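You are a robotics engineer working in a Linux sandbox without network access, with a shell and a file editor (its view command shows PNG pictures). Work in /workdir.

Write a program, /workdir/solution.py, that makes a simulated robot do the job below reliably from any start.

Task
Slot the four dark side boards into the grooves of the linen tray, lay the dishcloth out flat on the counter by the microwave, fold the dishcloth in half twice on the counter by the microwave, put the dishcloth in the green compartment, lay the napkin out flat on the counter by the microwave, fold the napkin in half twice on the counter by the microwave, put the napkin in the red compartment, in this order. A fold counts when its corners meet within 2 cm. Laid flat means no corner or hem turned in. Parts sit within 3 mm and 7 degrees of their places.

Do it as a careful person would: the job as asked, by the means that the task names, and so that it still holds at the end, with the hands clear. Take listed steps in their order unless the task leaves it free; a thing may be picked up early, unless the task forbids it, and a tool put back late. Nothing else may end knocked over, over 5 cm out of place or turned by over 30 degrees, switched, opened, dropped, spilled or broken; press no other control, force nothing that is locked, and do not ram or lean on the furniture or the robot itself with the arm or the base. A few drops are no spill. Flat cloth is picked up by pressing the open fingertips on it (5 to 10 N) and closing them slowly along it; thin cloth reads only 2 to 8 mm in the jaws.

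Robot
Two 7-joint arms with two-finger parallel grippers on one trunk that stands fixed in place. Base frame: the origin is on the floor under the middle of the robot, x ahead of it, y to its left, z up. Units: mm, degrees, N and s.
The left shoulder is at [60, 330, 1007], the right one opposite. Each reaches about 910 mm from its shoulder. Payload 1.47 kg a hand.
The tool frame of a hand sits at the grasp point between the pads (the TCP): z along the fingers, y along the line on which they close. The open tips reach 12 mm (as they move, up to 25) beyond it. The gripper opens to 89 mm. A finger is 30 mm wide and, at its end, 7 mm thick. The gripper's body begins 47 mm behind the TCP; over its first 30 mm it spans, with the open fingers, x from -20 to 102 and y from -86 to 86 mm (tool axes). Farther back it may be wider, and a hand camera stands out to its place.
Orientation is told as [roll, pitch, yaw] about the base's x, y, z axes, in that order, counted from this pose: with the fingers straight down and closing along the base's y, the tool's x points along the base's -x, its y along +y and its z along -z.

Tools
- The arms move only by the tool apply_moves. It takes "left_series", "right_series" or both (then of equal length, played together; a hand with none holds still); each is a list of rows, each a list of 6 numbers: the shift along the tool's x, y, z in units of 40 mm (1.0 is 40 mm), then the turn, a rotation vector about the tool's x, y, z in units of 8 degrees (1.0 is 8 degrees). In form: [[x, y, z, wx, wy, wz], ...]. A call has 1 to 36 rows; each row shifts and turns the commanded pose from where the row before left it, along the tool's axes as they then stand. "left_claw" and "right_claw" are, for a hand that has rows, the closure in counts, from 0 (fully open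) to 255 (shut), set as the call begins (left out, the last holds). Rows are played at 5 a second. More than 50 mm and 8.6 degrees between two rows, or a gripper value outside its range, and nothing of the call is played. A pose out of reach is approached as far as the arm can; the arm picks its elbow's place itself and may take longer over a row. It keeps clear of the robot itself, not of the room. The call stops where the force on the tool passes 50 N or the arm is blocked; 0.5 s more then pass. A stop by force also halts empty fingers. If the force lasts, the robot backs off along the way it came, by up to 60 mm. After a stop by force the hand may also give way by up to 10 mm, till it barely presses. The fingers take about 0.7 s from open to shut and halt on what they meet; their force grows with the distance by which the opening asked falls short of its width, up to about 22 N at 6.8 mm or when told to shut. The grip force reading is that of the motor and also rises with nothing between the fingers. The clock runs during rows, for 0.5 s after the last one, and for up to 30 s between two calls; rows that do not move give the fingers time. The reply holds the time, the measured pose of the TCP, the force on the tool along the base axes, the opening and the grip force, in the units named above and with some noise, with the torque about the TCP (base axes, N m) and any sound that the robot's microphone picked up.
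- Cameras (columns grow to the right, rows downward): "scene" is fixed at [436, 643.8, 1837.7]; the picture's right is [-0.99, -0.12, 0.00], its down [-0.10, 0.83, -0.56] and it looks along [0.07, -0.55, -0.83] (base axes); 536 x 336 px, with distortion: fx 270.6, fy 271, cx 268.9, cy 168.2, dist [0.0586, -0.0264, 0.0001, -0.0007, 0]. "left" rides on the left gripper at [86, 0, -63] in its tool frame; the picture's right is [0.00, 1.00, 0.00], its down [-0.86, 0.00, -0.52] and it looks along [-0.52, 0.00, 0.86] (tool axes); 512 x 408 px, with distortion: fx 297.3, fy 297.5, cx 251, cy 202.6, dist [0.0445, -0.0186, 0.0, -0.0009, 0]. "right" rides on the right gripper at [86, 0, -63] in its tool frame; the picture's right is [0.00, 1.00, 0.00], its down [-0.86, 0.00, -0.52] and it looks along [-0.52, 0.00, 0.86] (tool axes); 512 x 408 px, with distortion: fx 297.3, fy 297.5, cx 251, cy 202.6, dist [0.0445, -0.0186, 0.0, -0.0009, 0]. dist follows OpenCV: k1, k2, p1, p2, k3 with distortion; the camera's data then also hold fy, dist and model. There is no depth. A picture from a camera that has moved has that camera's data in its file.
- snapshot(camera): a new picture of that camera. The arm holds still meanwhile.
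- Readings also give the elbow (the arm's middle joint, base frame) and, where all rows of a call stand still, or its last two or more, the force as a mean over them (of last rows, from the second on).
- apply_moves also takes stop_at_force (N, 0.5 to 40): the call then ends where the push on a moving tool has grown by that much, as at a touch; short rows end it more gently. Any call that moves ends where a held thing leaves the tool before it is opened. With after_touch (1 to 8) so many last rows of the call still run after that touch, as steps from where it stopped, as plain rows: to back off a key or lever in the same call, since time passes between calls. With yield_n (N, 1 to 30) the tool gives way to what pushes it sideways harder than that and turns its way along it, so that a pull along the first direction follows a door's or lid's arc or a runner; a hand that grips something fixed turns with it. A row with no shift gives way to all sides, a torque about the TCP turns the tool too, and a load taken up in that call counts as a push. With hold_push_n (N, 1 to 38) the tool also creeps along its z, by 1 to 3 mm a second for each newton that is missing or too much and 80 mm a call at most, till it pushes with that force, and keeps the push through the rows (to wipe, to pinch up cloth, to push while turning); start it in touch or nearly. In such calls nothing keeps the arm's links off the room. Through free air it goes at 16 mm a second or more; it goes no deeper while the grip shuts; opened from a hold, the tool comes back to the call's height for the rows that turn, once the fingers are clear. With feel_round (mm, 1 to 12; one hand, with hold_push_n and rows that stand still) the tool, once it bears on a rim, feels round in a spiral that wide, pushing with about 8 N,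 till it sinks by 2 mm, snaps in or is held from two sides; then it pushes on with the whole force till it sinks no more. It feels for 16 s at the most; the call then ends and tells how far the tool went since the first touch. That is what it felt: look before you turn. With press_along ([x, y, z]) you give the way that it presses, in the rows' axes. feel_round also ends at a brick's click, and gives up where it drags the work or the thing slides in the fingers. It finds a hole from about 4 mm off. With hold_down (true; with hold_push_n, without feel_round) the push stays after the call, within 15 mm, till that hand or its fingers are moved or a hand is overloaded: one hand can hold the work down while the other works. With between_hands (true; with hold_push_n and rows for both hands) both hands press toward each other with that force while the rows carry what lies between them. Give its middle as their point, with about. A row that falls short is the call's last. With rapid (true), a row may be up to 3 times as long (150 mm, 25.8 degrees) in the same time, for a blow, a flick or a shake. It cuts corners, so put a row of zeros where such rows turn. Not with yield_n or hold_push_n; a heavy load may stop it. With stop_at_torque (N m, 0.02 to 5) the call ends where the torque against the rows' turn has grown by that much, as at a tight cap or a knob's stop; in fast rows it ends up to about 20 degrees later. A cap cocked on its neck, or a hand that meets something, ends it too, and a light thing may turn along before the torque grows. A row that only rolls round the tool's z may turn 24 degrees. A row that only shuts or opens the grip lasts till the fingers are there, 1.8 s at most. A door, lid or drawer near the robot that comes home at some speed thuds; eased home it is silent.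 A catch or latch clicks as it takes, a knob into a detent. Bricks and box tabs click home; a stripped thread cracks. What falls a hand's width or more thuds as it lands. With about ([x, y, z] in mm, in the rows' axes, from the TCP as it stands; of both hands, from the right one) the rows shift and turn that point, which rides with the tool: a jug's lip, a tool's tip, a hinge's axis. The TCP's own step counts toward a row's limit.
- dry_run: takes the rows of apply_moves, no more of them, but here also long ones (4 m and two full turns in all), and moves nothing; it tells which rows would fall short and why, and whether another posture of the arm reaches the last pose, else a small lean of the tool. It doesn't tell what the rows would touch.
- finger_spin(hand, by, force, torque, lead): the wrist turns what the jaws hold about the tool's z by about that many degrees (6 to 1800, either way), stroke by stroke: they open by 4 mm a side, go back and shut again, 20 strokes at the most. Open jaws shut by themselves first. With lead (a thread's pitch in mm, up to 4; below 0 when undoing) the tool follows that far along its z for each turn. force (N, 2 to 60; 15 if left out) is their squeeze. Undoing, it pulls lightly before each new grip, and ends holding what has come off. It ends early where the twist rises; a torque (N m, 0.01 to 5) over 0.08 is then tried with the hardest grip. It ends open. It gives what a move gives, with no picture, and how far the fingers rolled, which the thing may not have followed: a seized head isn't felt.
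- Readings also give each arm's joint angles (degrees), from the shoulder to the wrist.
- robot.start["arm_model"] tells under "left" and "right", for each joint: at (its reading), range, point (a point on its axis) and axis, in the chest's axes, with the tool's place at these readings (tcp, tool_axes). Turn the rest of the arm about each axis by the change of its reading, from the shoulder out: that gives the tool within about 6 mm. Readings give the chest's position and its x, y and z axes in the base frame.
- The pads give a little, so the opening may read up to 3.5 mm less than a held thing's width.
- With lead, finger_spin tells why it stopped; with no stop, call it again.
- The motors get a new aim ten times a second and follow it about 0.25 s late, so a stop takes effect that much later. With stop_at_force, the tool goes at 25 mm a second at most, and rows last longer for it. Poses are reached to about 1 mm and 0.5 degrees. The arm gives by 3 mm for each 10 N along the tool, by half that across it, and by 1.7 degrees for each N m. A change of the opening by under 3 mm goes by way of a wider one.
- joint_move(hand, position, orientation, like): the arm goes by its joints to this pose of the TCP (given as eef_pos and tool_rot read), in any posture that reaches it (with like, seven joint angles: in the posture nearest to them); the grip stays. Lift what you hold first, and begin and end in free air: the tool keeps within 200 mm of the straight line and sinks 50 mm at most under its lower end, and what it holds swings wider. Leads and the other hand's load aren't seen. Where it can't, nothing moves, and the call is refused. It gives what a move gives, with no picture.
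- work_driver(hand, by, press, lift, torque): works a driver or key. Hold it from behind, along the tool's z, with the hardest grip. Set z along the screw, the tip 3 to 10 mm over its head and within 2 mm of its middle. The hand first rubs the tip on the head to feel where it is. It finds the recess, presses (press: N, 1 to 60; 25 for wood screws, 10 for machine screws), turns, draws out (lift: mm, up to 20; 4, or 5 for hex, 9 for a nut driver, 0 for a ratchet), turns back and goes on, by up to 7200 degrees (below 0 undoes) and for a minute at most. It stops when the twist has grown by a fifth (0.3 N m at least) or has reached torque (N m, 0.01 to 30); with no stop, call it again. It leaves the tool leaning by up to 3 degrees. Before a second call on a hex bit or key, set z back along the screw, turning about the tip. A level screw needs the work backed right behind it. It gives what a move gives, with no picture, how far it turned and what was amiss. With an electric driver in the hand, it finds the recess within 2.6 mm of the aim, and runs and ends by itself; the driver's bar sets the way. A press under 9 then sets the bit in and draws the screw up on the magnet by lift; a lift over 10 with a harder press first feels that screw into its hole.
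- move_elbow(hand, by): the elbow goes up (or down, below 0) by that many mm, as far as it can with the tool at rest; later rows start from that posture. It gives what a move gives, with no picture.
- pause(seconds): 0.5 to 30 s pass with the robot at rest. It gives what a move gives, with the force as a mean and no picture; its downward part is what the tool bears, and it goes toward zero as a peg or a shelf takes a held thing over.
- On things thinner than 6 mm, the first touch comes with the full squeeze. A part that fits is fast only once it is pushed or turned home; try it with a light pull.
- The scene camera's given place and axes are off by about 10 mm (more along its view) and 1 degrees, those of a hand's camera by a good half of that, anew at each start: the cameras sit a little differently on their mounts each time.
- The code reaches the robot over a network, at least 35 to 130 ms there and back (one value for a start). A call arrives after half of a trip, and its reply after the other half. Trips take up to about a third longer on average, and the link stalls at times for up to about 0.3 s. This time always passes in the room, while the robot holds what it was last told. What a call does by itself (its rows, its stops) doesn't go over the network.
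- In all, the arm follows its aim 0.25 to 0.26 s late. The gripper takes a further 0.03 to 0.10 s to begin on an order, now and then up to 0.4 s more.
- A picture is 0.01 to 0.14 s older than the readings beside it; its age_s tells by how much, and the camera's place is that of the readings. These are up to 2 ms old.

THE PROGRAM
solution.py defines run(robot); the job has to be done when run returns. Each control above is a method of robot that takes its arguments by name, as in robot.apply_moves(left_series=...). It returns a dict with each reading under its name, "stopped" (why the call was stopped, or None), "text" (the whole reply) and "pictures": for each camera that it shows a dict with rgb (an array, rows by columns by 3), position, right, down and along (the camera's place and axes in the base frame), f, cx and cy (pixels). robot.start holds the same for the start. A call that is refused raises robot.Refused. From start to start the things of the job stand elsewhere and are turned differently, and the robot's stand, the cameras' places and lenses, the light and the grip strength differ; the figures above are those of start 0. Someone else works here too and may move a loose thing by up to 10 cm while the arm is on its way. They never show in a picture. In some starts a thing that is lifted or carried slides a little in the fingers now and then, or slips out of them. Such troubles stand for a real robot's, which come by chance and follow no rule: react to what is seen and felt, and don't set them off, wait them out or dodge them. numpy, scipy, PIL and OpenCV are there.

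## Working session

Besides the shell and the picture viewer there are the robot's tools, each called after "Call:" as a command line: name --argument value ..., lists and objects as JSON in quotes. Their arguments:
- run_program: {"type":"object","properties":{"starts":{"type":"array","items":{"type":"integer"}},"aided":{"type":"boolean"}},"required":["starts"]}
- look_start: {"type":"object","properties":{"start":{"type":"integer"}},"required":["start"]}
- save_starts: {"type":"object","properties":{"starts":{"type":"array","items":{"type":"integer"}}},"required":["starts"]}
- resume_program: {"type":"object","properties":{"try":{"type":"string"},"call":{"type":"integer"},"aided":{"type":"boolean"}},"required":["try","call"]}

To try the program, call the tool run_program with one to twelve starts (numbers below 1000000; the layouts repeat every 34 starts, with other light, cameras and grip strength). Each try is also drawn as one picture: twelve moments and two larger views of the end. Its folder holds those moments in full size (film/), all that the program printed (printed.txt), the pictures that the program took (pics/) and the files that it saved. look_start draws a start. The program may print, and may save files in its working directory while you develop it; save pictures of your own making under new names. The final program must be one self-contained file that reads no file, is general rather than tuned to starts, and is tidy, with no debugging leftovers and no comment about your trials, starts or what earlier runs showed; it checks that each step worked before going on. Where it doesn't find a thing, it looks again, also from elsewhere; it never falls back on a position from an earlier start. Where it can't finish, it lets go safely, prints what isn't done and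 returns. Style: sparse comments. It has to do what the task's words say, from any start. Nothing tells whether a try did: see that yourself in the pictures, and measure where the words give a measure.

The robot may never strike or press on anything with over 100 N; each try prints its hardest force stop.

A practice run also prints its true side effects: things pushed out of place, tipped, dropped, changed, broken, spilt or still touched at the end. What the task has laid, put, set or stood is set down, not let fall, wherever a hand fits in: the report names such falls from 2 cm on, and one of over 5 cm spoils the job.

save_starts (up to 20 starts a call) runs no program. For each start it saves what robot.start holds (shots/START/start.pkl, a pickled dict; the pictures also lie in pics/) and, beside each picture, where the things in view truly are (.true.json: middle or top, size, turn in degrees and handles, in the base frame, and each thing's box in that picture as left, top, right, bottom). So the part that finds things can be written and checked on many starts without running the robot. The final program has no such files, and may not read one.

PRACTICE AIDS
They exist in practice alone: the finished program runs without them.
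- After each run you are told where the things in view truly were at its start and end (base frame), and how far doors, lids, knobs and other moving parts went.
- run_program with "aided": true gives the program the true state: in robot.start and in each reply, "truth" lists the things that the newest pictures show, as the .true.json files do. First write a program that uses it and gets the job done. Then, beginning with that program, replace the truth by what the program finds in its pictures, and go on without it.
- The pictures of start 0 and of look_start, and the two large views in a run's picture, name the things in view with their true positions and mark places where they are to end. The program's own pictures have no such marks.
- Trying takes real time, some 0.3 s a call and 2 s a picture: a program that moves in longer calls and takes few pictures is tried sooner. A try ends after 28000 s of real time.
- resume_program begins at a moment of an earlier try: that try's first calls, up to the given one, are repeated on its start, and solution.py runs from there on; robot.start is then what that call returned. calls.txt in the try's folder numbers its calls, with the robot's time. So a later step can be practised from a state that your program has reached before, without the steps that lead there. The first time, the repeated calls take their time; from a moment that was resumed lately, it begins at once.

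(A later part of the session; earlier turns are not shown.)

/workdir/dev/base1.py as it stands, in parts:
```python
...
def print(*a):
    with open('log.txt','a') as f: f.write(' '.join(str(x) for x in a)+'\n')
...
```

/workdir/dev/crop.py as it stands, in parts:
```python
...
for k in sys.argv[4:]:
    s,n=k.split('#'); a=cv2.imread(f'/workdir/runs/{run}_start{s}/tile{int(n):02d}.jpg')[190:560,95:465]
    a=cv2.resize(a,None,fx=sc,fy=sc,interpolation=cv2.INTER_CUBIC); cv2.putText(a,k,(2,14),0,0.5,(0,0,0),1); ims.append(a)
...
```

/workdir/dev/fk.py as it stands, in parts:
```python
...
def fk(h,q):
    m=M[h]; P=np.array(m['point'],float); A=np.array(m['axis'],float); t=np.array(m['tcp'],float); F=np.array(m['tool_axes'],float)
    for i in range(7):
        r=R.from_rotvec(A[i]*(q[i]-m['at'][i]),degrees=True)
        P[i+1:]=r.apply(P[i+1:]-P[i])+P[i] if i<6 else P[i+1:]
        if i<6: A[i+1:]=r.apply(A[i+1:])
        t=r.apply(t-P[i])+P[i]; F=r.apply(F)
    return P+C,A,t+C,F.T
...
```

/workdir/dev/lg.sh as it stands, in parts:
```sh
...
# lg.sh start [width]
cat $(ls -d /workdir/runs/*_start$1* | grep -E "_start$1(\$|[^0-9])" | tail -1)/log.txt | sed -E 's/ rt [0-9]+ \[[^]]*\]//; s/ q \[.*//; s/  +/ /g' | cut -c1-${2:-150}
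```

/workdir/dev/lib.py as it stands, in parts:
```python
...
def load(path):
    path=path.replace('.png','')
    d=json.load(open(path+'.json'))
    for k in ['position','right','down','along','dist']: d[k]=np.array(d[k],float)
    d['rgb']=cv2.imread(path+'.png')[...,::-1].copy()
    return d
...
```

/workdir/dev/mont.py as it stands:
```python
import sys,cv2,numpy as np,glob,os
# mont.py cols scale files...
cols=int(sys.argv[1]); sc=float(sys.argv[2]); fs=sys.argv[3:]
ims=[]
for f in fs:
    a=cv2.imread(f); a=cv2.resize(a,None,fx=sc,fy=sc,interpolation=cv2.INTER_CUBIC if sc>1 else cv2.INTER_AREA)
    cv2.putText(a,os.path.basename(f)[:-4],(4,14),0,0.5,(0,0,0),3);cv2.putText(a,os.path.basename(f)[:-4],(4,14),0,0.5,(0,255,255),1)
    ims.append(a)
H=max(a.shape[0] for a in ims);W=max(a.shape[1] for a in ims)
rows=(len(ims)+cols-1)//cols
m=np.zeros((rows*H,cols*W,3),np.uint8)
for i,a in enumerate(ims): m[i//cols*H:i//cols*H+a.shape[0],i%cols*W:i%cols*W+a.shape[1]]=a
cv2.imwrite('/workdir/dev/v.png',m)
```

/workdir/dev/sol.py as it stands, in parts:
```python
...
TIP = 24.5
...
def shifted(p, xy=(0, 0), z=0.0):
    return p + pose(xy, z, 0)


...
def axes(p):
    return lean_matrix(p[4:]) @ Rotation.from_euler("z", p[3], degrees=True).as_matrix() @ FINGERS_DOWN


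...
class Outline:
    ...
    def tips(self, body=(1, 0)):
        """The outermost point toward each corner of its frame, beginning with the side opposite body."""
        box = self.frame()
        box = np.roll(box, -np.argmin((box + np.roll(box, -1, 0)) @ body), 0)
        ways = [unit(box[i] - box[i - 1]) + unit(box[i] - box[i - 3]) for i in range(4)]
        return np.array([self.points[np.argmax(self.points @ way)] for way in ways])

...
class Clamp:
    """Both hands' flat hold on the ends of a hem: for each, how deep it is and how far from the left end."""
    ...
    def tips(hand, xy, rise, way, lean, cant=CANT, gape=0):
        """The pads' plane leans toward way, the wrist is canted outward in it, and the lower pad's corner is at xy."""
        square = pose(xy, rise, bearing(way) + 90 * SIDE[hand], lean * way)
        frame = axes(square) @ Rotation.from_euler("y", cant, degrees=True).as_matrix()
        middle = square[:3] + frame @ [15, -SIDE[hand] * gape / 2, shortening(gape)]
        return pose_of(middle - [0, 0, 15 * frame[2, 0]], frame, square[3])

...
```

```bash
cd /workdir && grep -n -B6 -A4 -m1 STOP runs/049_start26/log.txt | cut -c1-260; grep -n "passed its limit\|blocked" runs/049_start26/calls.txt | head -3 | cut -c1-300; ls runs/049_start26 | head -20 | tr '\n' ' '; sed -n 85,92p runs/049_start26/calls.txt | cut -c1-300; grep -h " w under\| w raised" runs/049_*/log.txt | sed -E 's/\[\[[0-9].*\]\] \[([0-9.]+, [0-9.]+)\] /\1 /' | cut -c1-120
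```

```text
24-  folded? [145.0, 288.0] 0.94
25-crease l t 142.30 rt 452 [605.3, 145.5, 936.4, 180.2, 0.4, 0.2] F [-0.7, 1.2, 4.8] w 0.00 23.00 q [-19, 29, 47, 93, -23, 68, 34]
26-crease r t 142.30 rt 452 [377.0, 143.7, 936.2, -180.0, 0.2, 0.4] F [0.4, 1.5, 5.5] w 0.00 20.90 q [35, 22, 25, 96, -10, 64, 63]
27-see#6 t 149.40 39102 [[624, 278, 911], [340, 273, 907], [337, 278, 909], [617, 280, 914]] 0.52 922 GAP2 6 7
28-  hem left 7.00 18.00 23.00 20.00
29-  hem right 7.00 127.00 21.00 17.00
30:STOP 155.10 stopped in row 22 (left hand): the force on the tool passed its limit at 50 N (the readings are from after the stop); the commanded pose is now the measured one
31-MISHAP stopped in row 22 (left hand): the force on the tool passed its limit at 50 N (the readings are from after the stop); the commanded pose is now the measured one
32-see#7 t 165.60 39083 [[624, 278, 911], [340, 273, 907], [337, 278, 909], [617, 280, 914]] 0.52 922 GAP2 6 7
33-  folded? [144.0, 283.0] 0.96
34-crease l t 172.20 rt 528 [600.1, 133.5, 935.8, 179.6, 0.3, -0.0] F [-0.2, 1.9, 3.2] w 0.10 22.60 q [6, 22, 16, 94, -7, 64, 24]
cal.pkl calls.txt film film.png k001.pkl k002.pkl k003.pkl k004.pkl k005.pkl k006.pkl k007.pkl k008.pkl k009.pkl k010.pkl k011.pkl k012.pkl k013.pkl k014.pkl k015.pkl k016.pkl 85 149.4 s snapshot
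86 155.1 s apply_moves
87 156.1 s apply_moves
88 157.4 s apply_moves
89 158.9 s apply_moves
90 162.9 s apply_moves
91 165.6 s apply_moves
92 165.7 s snapshot
  w under 69.8, 70.0 [[-3, 1, 1], [0, 0, 0]] [2, 1]
  w raised 69.8, 70.0 [[0, 0, 0], [0, 0, -1]] [2, 0]
  w under 69.9, 69.6 [[0, 0, 1], [0, 0, 0]] [2, 2]
  w raised 69.9, 69.6 [[0, 0, 0], [0, 0, -1]] [2, 1]
  w under 69.5, 69.8 [[0, 0, 1], [0, 0, 0]] [3, 2]
  w raised 69.5, 69.8 [[0, 0, -1], [-1, 0, 0]] [3, 1]
  w under 69.5, 69.9 [[0, 1, 1], [0, 0, 1]] [1, 1]
  w raised 69.5, 69.9 [[0, 0, 0], [0, -1, 0]] [2, 2]
  w under 69.6, 69.9 [[-4, 1, 1], [1, 0, 0]] [1, 2]
  w raised 69.6, 69.9 [[0, 0, 0], [0, 0, 0]] [1, 1]
  w under 69.6, 69.9 [[-6, 2, 4], [0, 0, 0]] [3, 3]
  w raised 69.6, 69.9 [[0, 0, 0], [1, 0, 0]] [1, 3]
  w under 70.0, 69.4 [[-2, -2, 0], [0, 0, 0]] [3, 2]
  w raised 70.0, 69.4 [[0, 0, 0], [-1, -1, 1]] [5, 1]
  w under 69.8, 69.5 [[0, 0, 0], [1, 0, 0]] [5, 1]
  w raised 69.8, 69.5 [[0, 0, 0], [0, 0, 0]] [5, 2]
  w under 69.6, 69.6 [[-1, 0, 0], [-1, 0, 1]] [7, 7]
  w raised 69.9, 69.6 [[-1, 0, 0], [0, 0, 0]] [8, 6]
  w under 69.9, 70.2 [[0, 0, 0], [1, 1, 0]] [8, 3]
  w raised 69.9, 70.2 [[-1, -1, -1], [0, -1, 0]] [8, 3]
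  w under 69.5, 69.5 [[-1, 0, 0], [0, 0, 0]] [3, 3]
  w raised 69.9, 69.5 [[0, 0, 1], [0, 0, 0]] [1, 2]
  w under 70.0, 69.7 [[0, 0, -1], [-1, 1, 0]] [2, 4]
  w raised 70.0, 69.7 [[-1, 0, 0], [1, -1, -1]] [1, 2]
  w under 69.9, 69.8 [[0, 0, 0], [-1, 0, 1]] [2, 2]
  w raised 69.9, 69.8 [[0, 1, 1], [-1, 0, 0]] [3, 3]
  w under 70.4, 70.0 [[-5, 3, 3], [0, 0, 0]] [2, 3]
  w raised 70.4, 70.0 [[0, -1, 0], [0, 1, 0]] [1, 1]
  w under 69.5, 69.3 [[-3, 1, 2], [1, 0, 0]] [3, 2]
  w raised 69.5, 69.3 [[1, 0, 0], [-1, -1, 0]] [2, 1]
  w under 70.1, 69.7 [[-5, 1, 2], [1, 0, 0]] [5, 3]
  w raised 70.1, 70.0 [[0, 0, 0], [0, -1, 1]] [2, 3]
  w under 69.9, 70.1 [[-4, 2, 1], [0, -1, 0]] [3, 1]
  w raised 69.9, 70.1 [[1, 0, -1], [0, 0, 0]] [1, 2]
  w under 70.7, 69.7 [[0, 0, 0], [1, -1, 0]] [5, 3]
  w raised 70.7, 69.7 [[0, 1, 1], [0, 0, 1]] [5, 4]
  w under 69.7, 69.9 [[-1, -1, 0], [-1, 0, -1]] [4, 2]
  w raised 69.7, 69.9 [[0, 1, 0], [0, -1, 1]] [6, 2]
```

```bash
cd /workdir && cat dev/fk.py; grep -h SHORT runs/049_*/log.txt | sed -E 's/ rt [0-9]+//' | cut -c1-230 | head -40
```

```text
import pickle,numpy as np
from scipy.spatial.transform import Rotation as R
S=pickle.load(open('/workdir/shots/0/start.pkl','rb')); M=S['arm_model']; C=np.array(S['chest position'])
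def fk(h,q):
    m=M[h]; P=np.array(m['point'],float); A=np.array(m['axis'],float); t=np.array(m['tcp'],float); F=np.array(m['tool_axes'],float)
    for i in range(7):
        r=R.from_rotvec(A[i]*(q[i]-m['at'][i]),degrees=True)
        P[i+1:]=r.apply(P[i+1:]-P[i])+P[i] if i<6 else P[i+1:]
        if i<6: A[i+1:]=r.apply(A[i+1:])
        t=r.apply(t-P[i])+P[i]; F=r.apply(F)
    return P+C,A,t+C,F.T
if __name__=='__main__':
    print(M['right']['range'])
    for h,q in (('left',[28,-97,-107,163,-29,65,-139]),('right',[136,-83,-105,168,-8,-47,-142]),('right',[167,-63,-115,163,-16,-70,-115]),('right',M['right']['at'])):
        P,A,t,F=fk(h,q); print(h,P.round().astype(int).tolist(),t.round(),F[:,2].round(2))
SHORT [460.0, -390.0, 1177.0, -180.0, 0.0, 0.0] r t 151.10 [468.2, -387.6, 1188.0, -180.2, 0.1, -0.3] F [0.1, 0.0, 0.2] w 0.10 23.30 q [28, -10, -31, 89, -5, 99, -3]
SHORT [460.0, -390.0, 1177.0, -180.0, 0.0, 0.0] r t 166.20 [445.8, -335.9, 1162.9, -164.8, 5.1, 8.1] F [-0.2, -0.7, 0.2] w 70.10 0.10 q [163, -13, -165, 68, -175, -95, 163]
SHORT [428.0, 260.0, 1290.0, 180.0, 22.0, 0.0] l t 167.20 [365.6, 341.9, 1111.1, 70.0, 30.9, -59.3] F [0.1, 0.2, 0.0] w 88.70 0.20 q [34, -77, -54, 150, 7, 59, -115]
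SHORT [460.0, -390.0, 1177.0, -180.0, 0.0, 0.0] r t 167.20 [446.0, -341.0, 1161.8, -166.1, 5.0, 7.0] F [-0.6, -0.4, -1.0] w 88.80 0.10 q [163, -13, -165, 68, -176, -95, 164]
SHORT [604.0, 140.0, 934.0, 180.0, 0.0, 0.0] l t 181.20 [604.9, 160.0, 1105.8, 179.8, -0.2, 0.0] F [-0.2, 0.7, 1.3] w 0.10 22.50 q [13, 22, 7, 66, -2, 93, 18]
SHORT [377.0, 137.0, 934.0, -180.0, 0.0, 0.0] r t 181.20 [385.3, 150.2, 1100.1, -180.0, 0.1, 0.2] F [1.2, -0.4, 0.0] w 0.00 23.00 q [93, 36, -64, 63, 32, 98, 39]
SHORT [606.0, 136.0, 934.0, 180.0, 0.0, 0.0] l t 551.20 [603.2, 156.4, 1104.6, 179.8, 0.2, -0.2] F [0.8, 0.1, 1.1] w 0.00 19.50 q [7, 22, 16, 67, -6, 92, 21]
SHORT [377.0, 139.0, 934.0, -180.0, 0.0, 0.0] r t 551.20 [375.3, 155.5, 1105.9, -179.8, -0.3, -0.2] F [0.3, 0.3, -0.3] w 0.10 22.40 q [32, 28, 40, 62, -18, 96, 66]
SHORT [602.0, 139.0, 934.0, 180.0, 0.0, 0.0] l t 439.60 [602.3, 156.5, 1105.3, 179.6, -0.1, 0.0] F [-1.0, -0.2, 0.3] w 0.00 22.70 q [7, 22, 15, 67, -5, 92, 20]
SHORT [376.0, 137.0, 934.0, -180.0, 0.0, 0.0] r t 439.60 [373.8, 156.0, 1102.9, -180.1, -0.3, -0.2] F [-0.2, -0.6, -0.5] w 0.20 22.70 q [39, 26, 28, 63, -12, 94, 64]
SHORT [602.0, 139.0, 934.0, 180.0, 0.0, 0.0] l t 466.40 [601.7, 157.3, 1101.4, 179.7, -0.0, -0.4] F [0.2, 0.2, -0.1] w 0.00 22.10 q [8, 21, 12, 68, -4, 91, 20]
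SHORT [376.0, 137.0, 934.0, -180.0, 0.0, 0.0] r t 466.40 [377.6, 154.2, 1105.9, -180.2, -0.0, -0.1] F [-0.4, 0.4, 0.1] w 0.00 22.60 q [54, 24, 5, 63, -2, 94, 58]
SHORT [514.0, -185.0, 1041.0, 84.0, 10.0, -45.0] l t 549.40 [490.3, -182.0, 1171.3, 89.8, -0.2, -44.6] F [0.3, 0.4, -0.3] w 4.00 28.10 q [76, 22, -48, 77, 57, 68, -69]
SHORT [522.0, -302.0, 1041.0, -85.0, 11.0, 45.0] r t 549.40 [493.4, -286.0, 1167.5, -450.1, 0.5, 45.0] F [-0.2, -0.1, 0.2] w 3.90 28.20 q [-44, 42, 70, 54, -176, -94, 106]
SHORT [460.0, -390.0, 1177.0, -180.0, 0.0, 0.0] r t 559.40 [460.9, -374.5, 1160.6, -498.1, 7.1, 19.7] F [-0.4, -1.2, -0.4] w 26.00 0.10 q [-44, 21, 42, 64, -174, -95, 134]
SHORT [534.0, 269.0, 1289.0, 180.0, 22.0, 0.0] l t 563.30 [459.4, -117.2, 1142.9, 135.9, 19.9, -22.0] F [0.0, -0.3, -0.6] w 88.10 0.00 q [96, 2, -49, 98, 2, 51, 3]
SHORT [460.0, -390.0, 1177.0, -180.0, 0.0, 0.0] r t 563.30 [460.1, -375.2, 1159.9, -474.4, 6.9, 18.2] F [0.3, -0.2, -0.2] w 88.90 0.10 q [-45, 22, 44, 64, -176, -95, 111]
SHORT [607.0, 144.0, 934.0, 180.0, 0.0, 0.0] l t 438.50 [605.2, 168.5, 1106.3, 179.8, 0.2, -0.2] F [-0.1, 0.0, 0.0] w 0.00 22.80 q [8, 21, 12, 67, -4, 92, 19]
SHORT [376.0, 143.0, 934.0, -180.0, 0.0, 0.0] r t 438.50 [382.9, 158.0, 1109.6, -180.0, 0.1, -0.0] F [0.3, 0.8, 0.1] w 0.20 22.50 q [40, 28, 27, 59, -12, 96, 63]
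SHORT [607.0, 145.0, 934.0, 180.0, 0.0, 0.0] l t 467.50 [612.0, 159.2, 1105.4, 179.6, 0.3, -0.2] F [-0.2, -0.3, -0.6] w 0.00 21.90 q [8, 23, 13, 64, -5, 93, 20]
SHORT [376.0, 143.0, 934.0, -180.0, 0.0, 0.0] r t 467.50 [379.8, 154.6, 1110.7, -180.2, 0.3, -0.2] F [0.2, -0.2, -0.5] w 0.00 22.50 q [38, 27, 29, 60, -13, 96, 64]
SHORT [705.0, 428.0, 949.0, 179.0, 0.0, 0.0] l t 280.00 [707.8, 403.3, 953.9, 178.2, 0.1, -2.9] F [0.8, -0.5, -1.1] w 25.90 0.10 q [-13, 40, 9, 64, -3, 78, -7]
SHORT [692.0, 197.0, 951.0, -181.0, 25.0, 21.0] r t 280.00 [682.0, 213.3, 956.5, -179.5, 25.4, 23.5] F [0.6, 0.2, -0.5] w 26.50 0.10 q [24, 62, 42, 46, -45, 48, 56]
SHORT [708.0, 403.0, 1064.0, 178.0, 4.0, -2.0] l t 282.20 [708.3, 421.8, 1058.3, 179.4, 4.1, 0.3] F [0.8, 0.0, 0.4] w 25.90 0.10 q [-12, 38, 8, 49, -5, 89, -7]
SHORT [682.0, 213.0, 1066.0, -180.0, 31.0, 28.0] r t 282.20 [694.7, 198.1, 1063.1, -180.8, 30.8, 25.4] F [1.2, 1.5, 0.0] w 26.50 0.10 q [25, 57, 41, 40, -42, 52, 54]
SHORT [460.0, -390.0, 1177.0, -180.0, 0.0, 0.0] r t 495.40 [445.2, -303.4, 1159.1, -161.1, 4.7, 8.5] F [0.9, 0.4, -0.7] w 70.40 0.00 q [19, 13, -28, 70, -165, -95, 155]
SHORT [475.0, 255.0, 1290.0, 180.0, 22.0, 0.0] l t 497.20 [419.5, 301.3, 1146.0, 106.2, 22.6, -33.3] F [-0.4, 0.5, 0.4] w 88.80 0.10 q [38, -51, -35, 134, 2, 63, -67]
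SHORT [460.0, -390.0, 1177.0, -180.0, 0.0, 0.0] r t 497.20 [446.9, -313.6, 1160.6, -163.9, 4.3, 7.4] F [1.4, 0.9, -0.4] w 88.60 0.00 q [-11, 14, 12, 68, -176, -95, 165]
SHORT [460.0, -390.0, 1177.0, -180.0, 0.0, 0.0] r t 328.70 [440.0, -300.6, 1164.7, -161.7, 5.6, 8.6] F [0.4, 0.5, -1.5] w 26.30 0.00 q [-52, 24, 81, 71, 161, -95, -175]
SHORT [381.0, 260.0, 1290.0, 180.0, 22.0, 0.0] l t 330.00 [358.2, 327.9, 1134.0, 89.1, 26.5, -41.2] F [0.1, 0.8, -0.3] w 88.60 0.00 q [32, -69, -38, 144, 1, 65, -86]
SHORT [460.0, -390.0, 1177.0, -180.0, 0.0, 0.0] r t 330.00 [439.8, -306.4, 1166.1, -163.1, 6.2, 7.8] F [0.1, 0.9, 0.2] w 88.30 0.00 q [-53, 24, 81, 71, 161, -95, -175]
SHORT [609.0, 335.0, 949.0, 180.0, 0.0, 0.0] l t 312.90 [607.2, 320.6, 954.0, 179.3, 0.2, -1.6] F [-1.0, -0.2, 0.6] w 26.20 0.00 q [-2, 15, 2, 100, 1, 65, -1]
SHORT [608.0, 100.0, 949.0, -180.0, 2.0, 2.0] r t 312.90 [598.0, 113.8, 958.1, -179.1, 1.9, 3.4] F [-0.2, -0.5, -0.3] w 25.60 0.10 q [21, 57, 48, 45, -38, 86, 51]
SHORT [607.0, 321.0, 1064.0, 179.0, 0.0, -2.0] l t 314.40 [607.3, 333.5, 1059.6, 179.8, 0.1, -0.1] F [-0.6, 0.4, -0.8] w 26.20 0.10 q [-2, 14, 2, 84, 0, 82, 0]
SHORT [598.0, 114.0, 1068.0, -179.0, 10.0, 10.0] r t 314.40 [603.7, 103.3, 1058.3, -180.0, 10.3, 8.1] F [1.3, -0.8, 0.3] w 25.60 0.10 q [16, 46, 49, 50, -36, 82, 52]
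SHORT [460.0, -390.0, 1177.0, -180.0, 0.0, 0.0] r t 564.70 [444.2, -341.5, 1163.7, -512.3, 5.1, 13.0] F [-0.9, 0.4, -0.4] w 25.80 0.00 q [-35, 15, 35, 68, -175, -95, 151]
SHORT [657.0, 380.0, 949.0, 180.0, 0.0, 0.0] l t 87.50 [657.6, 354.3, 952.7, 179.2, 0.2, -3.3] F [-0.1, 1.2, 0.2] w 25.90 0.20 q [2, 26, -8, 85, 7, 70, -8]
SHORT [651.0, 153.0, 951.0, -180.0, 14.0, 11.0] r t 87.50 [640.2, 172.7, 959.2, -178.7, 13.7, 14.2] F [-0.6, -0.1, 0.3] w 25.90 0.00 q [27, 55, 32, 47, -27, 63, 49]
SHORT [658.0, 354.0, 1063.0, 179.0, 0.0, -3.0] l t 89.00 [656.4, 379.4, 1060.1, 179.2, 0.2, -3.1] F [-0.7, -0.3, 0.7] w 25.90 0.10 q [0, 27, -8, 66, 7, 88, -9]
SHORT [640.0, 173.0, 1069.0, -179.0, 20.0, 19.0] r t 89.00 [650.7, 158.8, 1061.3, -179.6, 20.1, 16.5] F [0.2, 0.1, 0.5] w 25.90 0.10 q [27, 49, 30, 42, -26, 67, 48]
```

```bash
cd /workdir && cat runs/048_start33/log.txt | cut -c1-170 | head -24; cat > /tmp/h.py <<'P'
import sys; sys.path.insert(0,'/workdir/dev')
from sol import *
class Pl: counter=0
for hand,cant in (('left',65),('right',58),('left',45)):
    t=Clamp.tips(hand,np.array([-4,0.]),-32,np.array([1.,0]),70,cant,70)
    p=shifted(t,z=TIP); f=axes(p); p=shifted(p,-TIP*f[:2,2],15*abs(f[2,0])-TIP*(1+f[2,2]))
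    print(hand,p.round(1)); print(f.T.round(2))
    for q in [(15,35,17),(15,-35,17),(-15,35,17),(-15,-35,17),(20,86,-47),(20,-86,-47),(20,86,-77),(20,-86,-77),(102,0,-47),(102,25,-47),(102,-25,-47),(102,25,-77),(102,-25,-77)]:
        print(q,(p[:3]+f@q).round())
P
python3 /tmp/h.py
```

```text
11.70 (17, 37, 261, [35, -90, -99, 157, -19, 59, -162]) (1, 1, 370, [105, 50, -49, 134, 1, -68, -37])
under
15.20 (1, 1, 276, [44, -84, -92, 153, -9, 59, -142]) (1, 0, 361, [101, 30, -48, 135, -15, -46, -26])
raised
17.30 (1, 1, 218, [31, -68, -66, 164, -10, 47, -113]) (1, 1, 377, [78, 17, -28, 128, -44, -21, 1])
18.60 (1, 1, 212, [29, -69, -67, 166, -10, 48, -114]) (1, 1, 371, [83, 16, -31, 130, -40, -22, -2])
19.80 (1, 1, 206, [27, -70, -67, 167, -11, 49, -114]) (1, 1, 368, [85, 17, -33, 131, -37, -23, -4])
20.60 (1, 1, 202, [26, -70, -67, 167, -11, 49, -115]) (0, 1, 365, [87, 17, -34, 132, -35, -23, -5])
shut
23.90 (3, 0, 327, [29, -63, -44, 143, 7, 88, -86]) (1, 1, 414, [-30, 35, 102, 122, -34, 25, -4])
27.00 (3, 1, 563, [117, -44, -109, 81, 4, 84, -85]) (3, 1, 629, [7, 64, 73, 50, -27, 62, -40])
31.00 (1, 0, 227, [34, -58, -64, 163, 5, 38, -129]) (1, 1, 388, [58, 17, -3, 130, -10, -22, -38])
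34.30 (2, 0, 466, [58, -31, -64, 110, 17, 86, -94]) (3, 1, 539, [-12, 38, 80, 90, -17, 42, -30])
42.20 (2, 1, 400, [78, 2, -37, 122, 63, 27, -107]) (2, 1, 335, [-96, 70, 109, 140, -36, 45, -63])
43.40 (3, 1, 363, [80, 0, -34, 128, 71, 20, -115]) (2, 1, 289, [-102, 72, 107, 149, -40, 41, -64])
laid
44.50 (2, 1, 363, [80, 0, -34, 128, 71, 20, -115]) (2, 0, 289, [-102, 72, 107, 149, -40, 41, -64])
46.90 (3, 1, 412, [75, -11, -31, 123, 35, 27, -81]) (2, 1, 354, [-98, 72, 124, 136, -30, 55, -58])
47.80 (6, 0, 412, [70, -20, -29, 124, 26, 34, -76]) (3, 1, 392, [-100, 74, 127, 128, -27, 65, -61])
52.30 (4, 0, 525, [25, -27, -11, 95, -10, 91, 12]) (2, 2, 531, [-118, 21, 126, 92, -17, 100, 7])
untwisted [-118, 21, 126, 92, -17, 100, 7] r t 55.70 rt 88 [461.6, -389.7, 1178.6, -180.4, -0.1, 0.2] F [-0.4, 0.0, 0.1] w 88.70 0.10 q [-5, -10, -3, 93, 0, 98, -8]
left [-11.8   9.6   8.1  41.9  32.8 -74.8]
[[-0.85 -0.42  0.31]
 [-0.34  0.   -0.94]
 [ 0.4  -0.91 -0.14]]
(15, 35, 17) [-30. -12. -23.]
(15, -35, 17) [ -6. -12.  43.]
(-15, 35, 17) [ -4.   1. -32.]
(-15, -35, 17) [20.  1. 34.]
(20, 86, -47) [-77.  44. -60.]
(20, -86, -47) [-18.  44. 102.]
(20, 86, -77) [-89.  71. -55.]
(20, -86, -77) [-30.  71. 106.]
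(102, 0, -47) [-117.    9.   46.]
(102, 25, -47) [-126.    9.   23.]
(102, -25, -47) [-109.    9.   70.]
(102, 25, -77) [-138.   36.   27.]
(102, -25, -77) [-121.   36.   74.]
right [-12.8  -7.    8.4 -47.6  40.3  68.6]
[[-0.8   0.53  0.29]
 [ 0.34  0.    0.94]
 [ 0.5   0.85 -0.18]]
(15, 35, 17) [-4. 15. 43.]
(15, -35, 17) [-28.  15. -23.]
(-15, 35, 17) [20. -1. 34.]
(-15, -35, 17) [ -4.  -1. -32.]
(20, 86, -47) [-23. -36. 104.]
(20, -86, -47) [-82. -36. -58.]
(20, 86, -77) [-38. -62. 109.]
(20, -86, -77) [-96. -62. -53.]
(102, 0, -47) [-117.    7.   47.]
(102, 25, -47) [-109.    7.   70.]
(102, -25, -47) [-126.    7.   23.]
(102, 25, -77) [-124.  -18.   75.]
(102, -25, -77) [-141.  -18.   28.]
left [-13.7   1.9   8.8  57.7  52.  -55.4]
[[-0.66 -0.71  0.24]
 [-0.34  0.   -0.94]
 [ 0.66 -0.71 -0.24]]
(15, 35, 17) [-24. -21. -25.]
(15, -35, 17) [ -0. -21.  41.]
(-15, 35, 17) [ -4.   0. -32.]
(-15, -35, 17) [20.  0. 34.]
(20, 86, -47) [-88.  21. -56.]
(20, -86, -47) [-29.  21. 106.]
(20, 86, -77) [-108.   42.  -49.]
(20, -86, -77) [-49.  42. 113.]
(102, 0, -47) [-113.  -37.   45.]
(102, 25, -47) [-121.  -37.   21.]
(102, -25, -47) [-104.  -37.   68.]
(102, 25, -77) [-141.  -16.   29.]
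(102, -25, -77) [-124.  -16.   76.]
```

```bash
cd /workdir && cat > /tmp/h.py <<'P'
import sys; sys.path.insert(0,'/workdir/dev')
from fk import *
print(M['left']['range'],M['right']['range'])
for h,q in (('left',[35,-90,-99,157,-19,59,-162]),('left',[44,-84,-92,153,-9,59,-142]),('right',[105,50,-49,134,1,-68,-37]),('right',[101,30,-48,135,-15,-46,-26]),('left',[26,-70,-67,167,-11,49,-115]),('right',[87,17,-34,132,-35,-23,-5]),('left',M['left']['at'])):
    P,A,t,F=fk(h,q); print(h,P.round().astype(int).tolist(),t.round(),F[:,2].round(2),'ax6',A[5].round(2))
P
python3 /tmp/h.py; head -3 runs/048_start14/log.txt runs/047_start*/log.txt| cut -c1-170; ls runs/049_start26/film
```

```text
[[-175.0, 175.0], [-116.0, 118.0], [-175.0, 175.0], [-3.0, 181.0], [-175.0, 175.0], [-95.0, 178.0], [-175.0, 175.0]] [[-175.0, 175.0], [-116.0, 118.0], [-175.0, 175.0], [-3.0, 181.0], [-175.0, 175.0], [-95.0, 178.0], [-175.0, 175.0]]
left [[60, 330, 1007], [60, 330, 1007], [-180, 498, 1007], [-150, 541, 999], [199, 543, 967], [199, 543, 967], [302, 477, 952]] [349. 337. 923.] [ 0.31 -0.93 -0.19] ax6 [-0.02  0.19 -0.98]
left [[60, 330, 1007], [60, 330, 1007], [-150, 533, 1038], [-113, 570, 1036], [235, 546, 1000], [235, 546, 1000], [331, 472, 980]] [366. 329. 949.] [ 0.23 -0.95 -0.2 ] ax6 [-0.05  0.2  -0.98]
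right [[60, -330, 1007], [60, -330, 1007], [2, -113, 1195], [34, -81, 1169], [257, -35, 901], [257, -35, 901], [272, 79, 943]] [347. 206. 915.] [ 0.5   0.85 -0.19] ax6 [-0.75  0.32 -0.58]
right [[60, -330, 1007], [60, -330, 1007], [32, -186, 1261], [65, -149, 1243], [266, -30, 982], [266, -30, 982], [292, 89, 1003]] [361. 207. 944.] [ 0.46  0.79 -0.4 ] ax6 [-0.85  0.27 -0.46]
left [[60, 330, 1007], [60, 330, 1007], [-187, 451, 1107], [-160, 491, 1127], [187, 478, 1074], [187, 478, 1074], [293, 434, 1030]] [348. 328. 939.] [ 0.36 -0.7  -0.61] ax6 [-0.05  0.64 -0.77]
right [[60, -330, 1007], [60, -330, 1007], [64, -244, 1287], [96, -204, 1275], [277, -21, 1036], [277, -21, 1036], [290, 101, 1026]] [343. 207. 933.] [ 0.35  0.7  -0.62] ax6 [-0.89  0.06 -0.45]
left [[60, 330, 1007], [60, 330, 1007], [23, 368, 1295], [65, 338, 1305], [307, 173, 1499], [307, 173, 1499], [369, 130, 1402]] [ 369.  130. 1252.] [ 0.  0. -1.] ax6 [0.57 0.82 0.  ]
==> runs/048_start14/log.txt <==
STOP 10.40 stopped in row 23 (left hand): the force on the tool passed its limit at 52 N (the readings are from after the stop); the commanded pose is now the measured on
10.40 (39, 3, 202, [19, -89, -98, 166, -22, 65, -161]) (22, 2, 309, [69, 31, -2, 149, 7, -80, -72])
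  rise, way, lean, cants[index], gape) for ahead, aside, rise, lean, cants in stages]

==> runs/047_start14/log.txt <==
SHORT [276.0, 179.0, 850.0, 36.0, 25.0, -80.0] l t 9.30 rt 14 [267.4, 230.1, 885.2, 35.8, 24.4, -80.7] F [-1.0, 0.0, 0.5] w 69.90 0.00 q [12, -87, -126, 176, -40, 64, -16
SHORT [273.0, 56.0, 851.0, -48.0, 40.0, 69.0] r t 9.30 rt 14 [265.5, 3.7, 901.1, -52.6, 37.6, 64.0] F [0.7, 0.5, -0.6] w 70.10 0.00 q [63, 27, -7, 173, -3, -95, -66]
9.30 (63, 1, 137, [12, -87, -126, 176, -40, 64, -164]) (73, 1, 215, [63, 27, -7, 173, -3, -95, -66])

==> runs/047_start15/log.txt <==
10.70 (1, 1, 203, [12, -98, -128, 164, -44, 73, -161]) (1, 2, 300, [60, 47, 12, 141, 10, -89, -80])
under
e 1074, in scoop

==> runs/047_start33/log.txt <==
9.70 (1, 1, 266, [29, -101, -118, 153, -35, 68, -160]) (1, 1, 367, [62, 49, 6, 130, 7, -78, -78])
under
e 1074, in scoop
00_0s.png
01_24s.png
02_52s.png
03_77s.png
04_108s.png
05_143s.png
06_195s.png
07_244s.png
08_304s.png
09_385s.png
10_506s.png
11_609s.png
```

```bash
cd /workdir && sed -n '/def scoop/,/return Clamp/p' dev/keep045/h_fingers.py; for r in 045 049; do echo $r; grep -h "^untwisted" runs/${r}_*/log.txt | sed -E 's/ t .* q / /' | awk '{gsub(/[],[]/,""); if ($7<0 || $6>90 || $6<-90) print}' ; grep -c " w shut" runs/${r}_*/log.txt | awk -F: '{s+=$2} END{print s}'; done; grep -h " w shut" runs/049_*/log.txt | cut -c1-150
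```

```text
    def scoop(self, corner, way, overhangs, insets):
        """Lift a hem that overhangs the counter's edge with the lower fingers, and shut the upper ones on it."""
        along, across = heading(Clamp.LEAN - 90), heading(Clamp.LEAN)
        roots = {hand: corner - insets[hand] * heading(bearing(way) + 90) for hand in HANDS}

        def lifting(hand, slope, gape, back=0, up=0):
            lower = overhangs[hand] * heading(180 - slope) + (overhangs[hand] - 4) * along + (-back, up)
            ahead, rise = lower + gape / 2 * across + shortening(gape) * along
            return Clamp.tips(hand, roots[hand] + ahead * way, rise, way)
045
33
049
untwisted 163 -13 -165 68 -176 -95 164 r 89 -53 -49 102 -38 105 22
untwisted -45 22 44 64 -176 -95 111 r 73 -46 -55 103 -23 92 -46
untwisted -11 13 12 68 -176 -95 165 r 92 -52 -50 102 -37 103 23
untwisted -53 24 81 71 161 -95 -175 r -102 -58 44 101 54 121 -61
18
  w shut [[567, 280, 911], [298, 275, 927], [293, 270, 940], [564, 280, 914]] [4.2, 2.8] [[1, 0, 2], [1, 0, 4]] [1, 2]
  w shut [[294, 285, 934], [299, 305, 928], [296, 304, 937], [300, 304, 922]] [6.3, 4.5] [[1, 0, 6], [1, 0, 5]] [2, 5]
  w shut [[343, 271, 934], [345, 275, 931], [615, 290, 916], [611, 287, 913]] [3.1, 3.9] [[0, 0, 4], [0, 0, 2]] [2, 3]
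  w shut [[615, 265, 913], [348, 270, 933], [349, 276, 931], [614, 265, 911]] [2.8, 4.3] [[2, 1, 7], [1, 1, 2]] [3, 3]
  w shut [[350, 277, 929], [347, 274, 940], [347, 282, 939], [347, 273, 936]] [5.2, 3.6] [[2, -1, 8], [2, 0, 4]] [4, 3]
  w shut [[346, 280, 937], [337, 253, 891], [621, 285, 911], [624, 285, 911]] [1.4, 3.3] [[1, 0, 6], [0, 0, 2]] [3, 4]
  w shut [[348, 271, 931], [344, 272, 938], [618, 280, 917], [613, 276, 914]] [2.6, 2.6] [[0, 0, 2], [0, -1, 4]] [5, 2]
  w shut [[353, 307, 927], [353, 311, 930], [354, 307, 915], [356, 300, 922]] [4.0, 4.4] [[2, 0, 8], [2, 1, 6]] [7, 6]
  w shut [[611, 261, 912], [342, 276, 926], [342, 284, 927], [603, 257, 919]] [3.7, 2.4] [[1, 0, 3], [0, 0, 1]] [7, 6]
  w shut [[351, 252, 908], [334, 246, 938], [336, 255, 939], [351, 246, 885]] [3.1, 10.5] [[0, -1, 0], [0, 0, -1]] [8, 2]
  w shut [[654, 264, 917], [396, 274, 928], [400, 274, 919], [651, 261, 915]] [3.1, 4.5] [[-1, -1, 2], [0, -1, 1]] [3, 4]
  w shut [[400, 293, 904], [396, 288, 927], [400, 287, 920], [400, 283, 919]] [3.2, 4.4] [[0, 0, 1], [0, 0, 3]] [2, 2]
  w shut [[572, 277, 911], [300, 271, 932], [299, 275, 935], [569, 276, 914]] [2.5, 2.7] [[1, -2, 9], [0, 1, 3]] [4, 4]
  w shut [[299, 295, 929], [301, 303, 931], [302, 307, 934], [301, 293, 926]] [6.3, 3.9] [[2, 0, 6], [1, 0, 6]] [4, 4]
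  w shut [[296, 273, 939], [308, 265, 916], [567, 283, 911], [566, 282, 919]] [2.3, 8.6] [[0, 0, 4], [0, 0, 0]] [3, 2]
  w shut [[303, 302, 934], [314, 289, 913], [307, 300, 922], [307, 305, 920]] [3.8, 4.1] [[2, -1, 11], [0, 0, 6]] [5, 3]
  w shut [[678, 286, 911], [400, 281, 926], [393, 262, 938], [663, 287, 915]] [2.7, 3.8] [[0, 0, 0], [1, 1, 2]] [5, 4]
  w shut [[392, 275, 938], [398, 297, 929], [392, 282, 942], [402, 298, 920]] [4.9, 5.2] [[0, 0, 1], [1, 0, 6]] [5, 5]
```

```bash
cd /workdir && ls runs/049_start37/w*.jpg runs/049_start35/w*.jpg | tr '\n' ' '; python3 dev/mont.py 4 0.75 runs/049_start37/w0[1-8].jpg runs/049_start35/w0[5-8].jpg; cat dev/pk.py | head -30
```

```text
runs/049_start35/w01.jpg runs/049_start35/w02.jpg runs/049_start35/w03.jpg runs/049_start35/w04.jpg runs/049_start35/w05.jpg runs/049_start35/w06.jpg runs/049_start35/w07.jpg runs/049_start35/w08.jpg runs/049_start35/w09.jpg runs/049_start37/w01.jpg runs/049_start37/w02.jpg runs/049_start37/w03.jpg runs/049_start37/w04.jpg runs/049_start37/w05.jpg runs/049_start37/w06.jpg runs/049_start37/w07.jpg runs/049_start37/w08.jpg runs/049_start37/w09.jpg runs/049_start37/w10.jpg runs/049_start37/w11.jpg import sys,cv2,numpy as np
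# pk.py run cols scale start#tile ... (packet region; F for final)
run=sys.argv[1]; cols=int(sys.argv[2]); sc=float(sys.argv[3]); ims=[]
for k in sys.argv[4:]:
    s,n=k.split('#'); a=cv2.imread(f'/workdir/runs/{run}_start{s}/tile{int(n.strip("F")):02d}.jpg')
    a=cv2.resize(a[50:550],(250,250),interpolation=cv2.INTER_AREA) if 'F' in n else a[325:575,250:500]
    a=cv2.resize(a,None,fx=sc,fy=sc,interpolation=cv2.INTER_CUBIC); cv2.putText(a,k,(2,14),0,0.5,(255,0,255),1); ims.append(a)
while len(ims)%cols: ims.append(np.zeros_like(ims[0]))
cv2.imwrite('/workdir/dev/v.png',np.vstack([np.hstack(ims[i:i+cols]) for i in range(0,len(ims),cols)]))
```

View /workdir/dev/v.png

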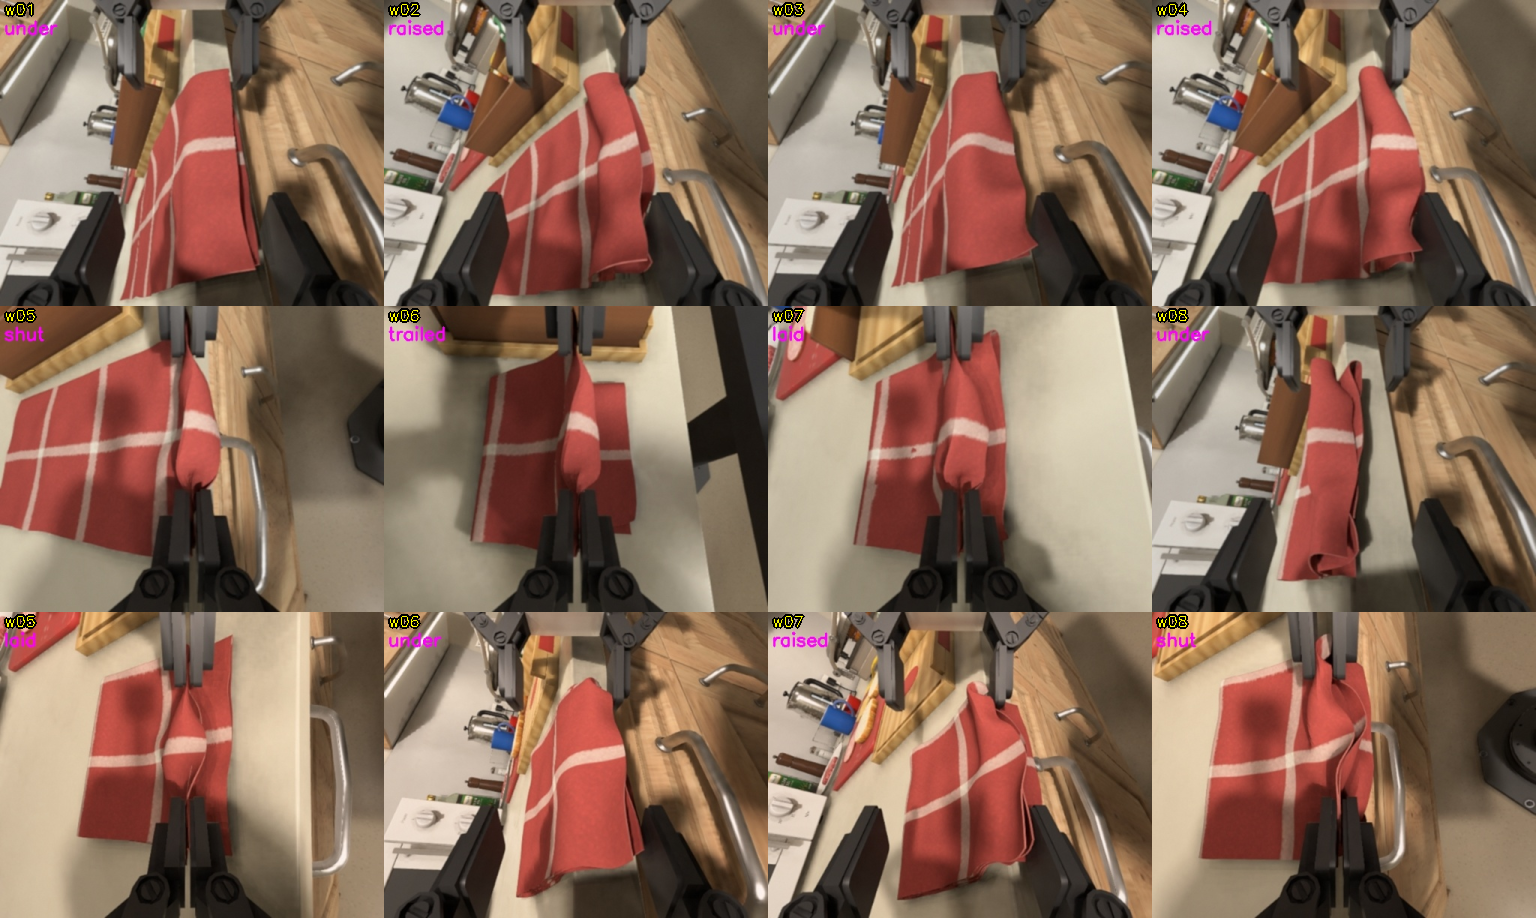

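```bash
cd /workdir && cat > dev/droop.py <<'P'
import sys,glob,pickle,numpy as np
rows={}
for r in sys.argv[1].split(','):
  for d in sorted(glob.glob(f'/workdir/runs/{r}_start*')):
    last=None
    for f in sorted(glob.glob(d+'/k*.pkl')):
        k=pickle.load(open(f,'rb'))
        if k['kind']=='see' and k['truth']: last=k
        if k['kind']=='shut' and last:
            c=np.array(last['truth']['own_corners']); e=round((last['tray']['xy'][0]-10)/50)*50+10
            o=np.argsort(c[:,0]); n=2*last['folds']
            s=np.array(k['truth']['own_corners'])[o[:n]] if k['truth'] else np.zeros((n,3))
            side=284 if k['colour']=='green' else 296
            over=side-(c[:,0].max()-e) if n==2 else e-c[:,0].min()
            rows.setdefault((k['colour'],last['folds']),[]).append((int(over),r+'/'+d.split('start')[-1]+'#%d'%last['tile'],' '.join('%d,%d'%(e-p[0],p[2]-911) for p in c[o[:n]]),'->',' '.join('%d,%d'%(e-p[0],p[2]-911) for p in s)))
            last=None
for k,v in rows.items():
    print(k)
    for x in sorted(v): print(' ',*x)
P
python3 dev/droop.py 043,045,049
```

```text
('green', 1)
  11 045/15#12 13,-2 13,-2 -> 7,14 8,17
  12 049/7#10 25,4 14,4 -> 17,27 10,15
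  13 043/34#7 18,-1 16,1 -> 18,6 14,6
  15 043/56#6 18,1 17,3 -> 17,9 13,8
  17 043/37#10 20,2 19,1 -> 16,5 18,11
  17 045/39#10 24,-7 14,-3 -> 9,22 10,28
  17 045/48#8 17,2 14,1 -> 5,20 1,12
  18 043/48#8 19,3 17,-3 -> 15,8 16,3
  18 045/26#7 23,-5 16,-2 -> 13,29 12,29
  18 049/39#16 20,2 19,0 -> 11,24 10,21
  19 043/43#7 18,3 16,2 -> 13,9 13,8
  19 043/67#12 16,-6 10,-10 -> 21,-4 9,-14
  19 049/22#14 20,0 13,7 -> 11,20 12,22
  20 045/56#8 23,-1 20,-2 -> 10,28 8,20
  20 049/2#8 22,-15 16,-5 -> 17,23 15,20
  20 049/34#16 24,-14 21,3 -> 12,20 16,27
  21 045/37#11 22,-4 21,-16 -> 15,28 6,10
  22 045/7#7 25,-4 22,-4 -> 11,29 8,22
  23 045/34#7 21,-25 17,-7 -> 36,-22 16,23
  23 049/15#10 24,-3 21,-5 -> 17,29 12,16
  24 043/35#11 23,-11 22,-8 -> 22,8 23,3
  24 045/35#12 15,-12 4,-28 -> 15,29 22,-29
  25 045/22#14 19,-6 17,-21 -> 11,19 20,-23
  26 045/2#18 23,-15 14,-12 -> 4,3 9,16
('green', 2)
  8 045/2#23 8,-13 3,0 -1,3 -9,4 -> 10,-12 1,0 -2,2 -9,3
  12 045/39#15 12,6 12,1 11,4 5,0 -> 7,16 4,11 6,12 3,0
  13 045/15#15 13,6 13,9 12,7 11,5 -> 6,15 7,20 6,17 5,11
  13 049/34#19 13,-4 12,11 10,-3 8,18 -> 4,11 7,16 6,4 7,19
  17 049/39#21 17,8 15,9 15,11 15,5 -> 11,18 9,20 8,23 9,15
  18 043/67#15 18,4 15,3 10,5 -41,6 -> 15,12 12,8 10,10 -40,4
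  19 045/26#10 19,4 16,9 14,0 8,0 -> 6,17 6,19 5,12 5,-1
  19 045/48#12 19,11 12,5 10,8 6,6 -> 7,21 3,12 4,16 1,11
  19 045/7#11 19,12 13,12 13,7 12,10 -> 9,22 6,24 6,14 6,19
  21 043/48#11 21,-17 20,7 16,-13 14,1 -> 25,-18 20,16 31,3 18,11
  22 043/56#9 22,-19 22,2 21,1 18,-18 -> 36,9 20,21 21,21 29,0
  23 043/37#13 23,-8 21,-7 17,4 17,4 -> 22,11 18,8 11,13 13,13
  23 043/43#10 23,1 22,-2 14,11 12,9 -> 21,8 21,5 13,11 12,10
  23 045/56#11 23,-1 23,3 19,2 14,0 -> 8,1 3,9 4,1 -1,0
  24 045/34#10 24,3 22,-18 13,-3 -21,2 -> 9,17 22,14 14,-1 -28,2
  26 043/35#14 26,3 21,1 17,-20 16,-11 -> 17,17 15,8 23,-2 19,2
  26 049/22#18 26,2 25,6 25,-3 20,-5 -> 13,28 13,29 13,25 10,18
  28 043/34#10 28,-2 22,-2 15,5 15,5 -> 23,18 20,8 12,12 14,13
  29 049/15#13 29,2 27,4 18,3 16,1 -> 16,23 14,26 11,17 10,11
  31 049/7#13 31,3 30,7 16,5 12,2 -> 18,27 18,31 12,18 8,9
('red', 1)
  15 043/35#23 24,-17 12,11 -> 17,15 10,11
  15 045/48#23 15,3 7,2 -> 4,14 5,17
  16 045/15#25 26,-15 8,-13 -> 5,14 7,18
  16 045/7#22 14,0 0,-14 -> 6,16 7,-13
  20 045/56#21 23,-19 7,-14 -> 14,-30 6,-17
  21 043/43#19 19,0 16,12 -> 19,4 13,17
  21 045/34#23 20,5 19,0 -> 12,28 9,23
  23 045/15#27 17,-28 8,-14 -> -2,0 -4,-1
  24 043/56#17 22,-3 16,-15 -> 20,4 11,-16
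  24 045/56#25 20,-26 6,-18 -> 28,-21 12,-16
  25 049/35#21 25,-4 23,2 -> 18,15 18,16
  27 045/2#31 23,-9 10,-16 -> 10,20 4,-17
  29 043/37#27 21,-19 19,-20 -> 12,-24 16,-23
  29 049/22#27 18,-21 9,-26 -> 14,26 23,-20
  33 045/39#25 22,-15 15,-24 -> 5,13 22,-19
  35 049/48#23 23,6 5,-8 -> 14,28 2,5
  36 045/56#34 14,-27 14,-19 -> 8,1 4,5
  37 043/67#28 32,1 26,-28 -> 29,20 35,5
  41 049/37#18 24,-26 17,-27 -> 14,17 10,8
('red', 2)
  8 049/48#28 8,27 3,7 -1,9 -6,4 -> 7,23 3,11 3,9 -4,2
  19 043/43#22 19,-15 18,5 18,-12 12,16 -> 26,6 15,15 23,7 6,26
  19 043/67#32 19,9 18,-9 17,-3 10,-14 -> 16,14 17,7 15,5 15,-4
  19 045/34#26 19,12 15,7 12,1 2,7 -> 8,20 6,14 4,9 -4,0
  19 049/37#21 19,8 17,2 11,-1 6,-1 -> 14,16 10,9 10,8 10,-7
  21 043/35#26 21,4 20,-9 7,-1 2,13 -> 17,17 24,4 10,0 4,12
  21 043/56#20 21,-13 18,-3 18,-11 -34,1 -> 22,8 15,10 16,7 -35,1
  22 045/48#26 22,-2 19,-12 19,9 18,8 -> 1,10 10,0 4,14 1,10
  24 045/7#25 24,1 16,-12 -6,7 -88,15 -> 12,30 0,4 -2,8 -86,16
  27 045/56#37 27,-16 11,-16 10,-6 -6,2 -> 27,-2 2,3 4,8 -7,1
  33 049/35#24 33,-16 31,-25 12,-34 5,-31 -> 24,28 26,27 9,-3 9,-26
```

```bash
cd /workdir && cat > dev/st.py <<'P'
import sys,cv2,numpy as np
# st.py cols scale run/start#tile ... (strip region, with the counter's edge)
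cols=int(sys.argv[1]); sc=float(sys.argv[2]); ims=[]
for k in sys.argv[3:]:
    run,r=k.split('/'); s,n=r.split('#'); a=cv2.imread(f'/workdir/runs/{run}_start{s}/tile{int(n):02d}.jpg')
    a[544,::3]=(255,255,0); a=a[200:600,120:500]
    a=cv2.resize(a,None,fx=sc,fy=sc,interpolation=cv2.INTER_AREA); cv2.putText(a,k,(2,14),0,0.5,(255,0,255),1); ims.append(a)
while len(ims)%cols: ims.append(np.zeros_like(ims[0]))
cv2.imwrite('/workdir/dev/v.png',np.vstack([np.hstack(ims[i:i+cols]) for i in range(0,len(ims),cols)]))
P
python3 dev/st.py 5 0.9 049/37#13 049/37#14 049/37#15 049/37#16 049/37#18 049/22#22 049/22#23 049/22#24 049/22#25 049/22#27 049/35#14 049/35#15 049/35#16 049/35#17 049/35#21 049/48#14 049/48#15 049/48#17 049/48#18 049/48#19
```

```text
(no output)
```

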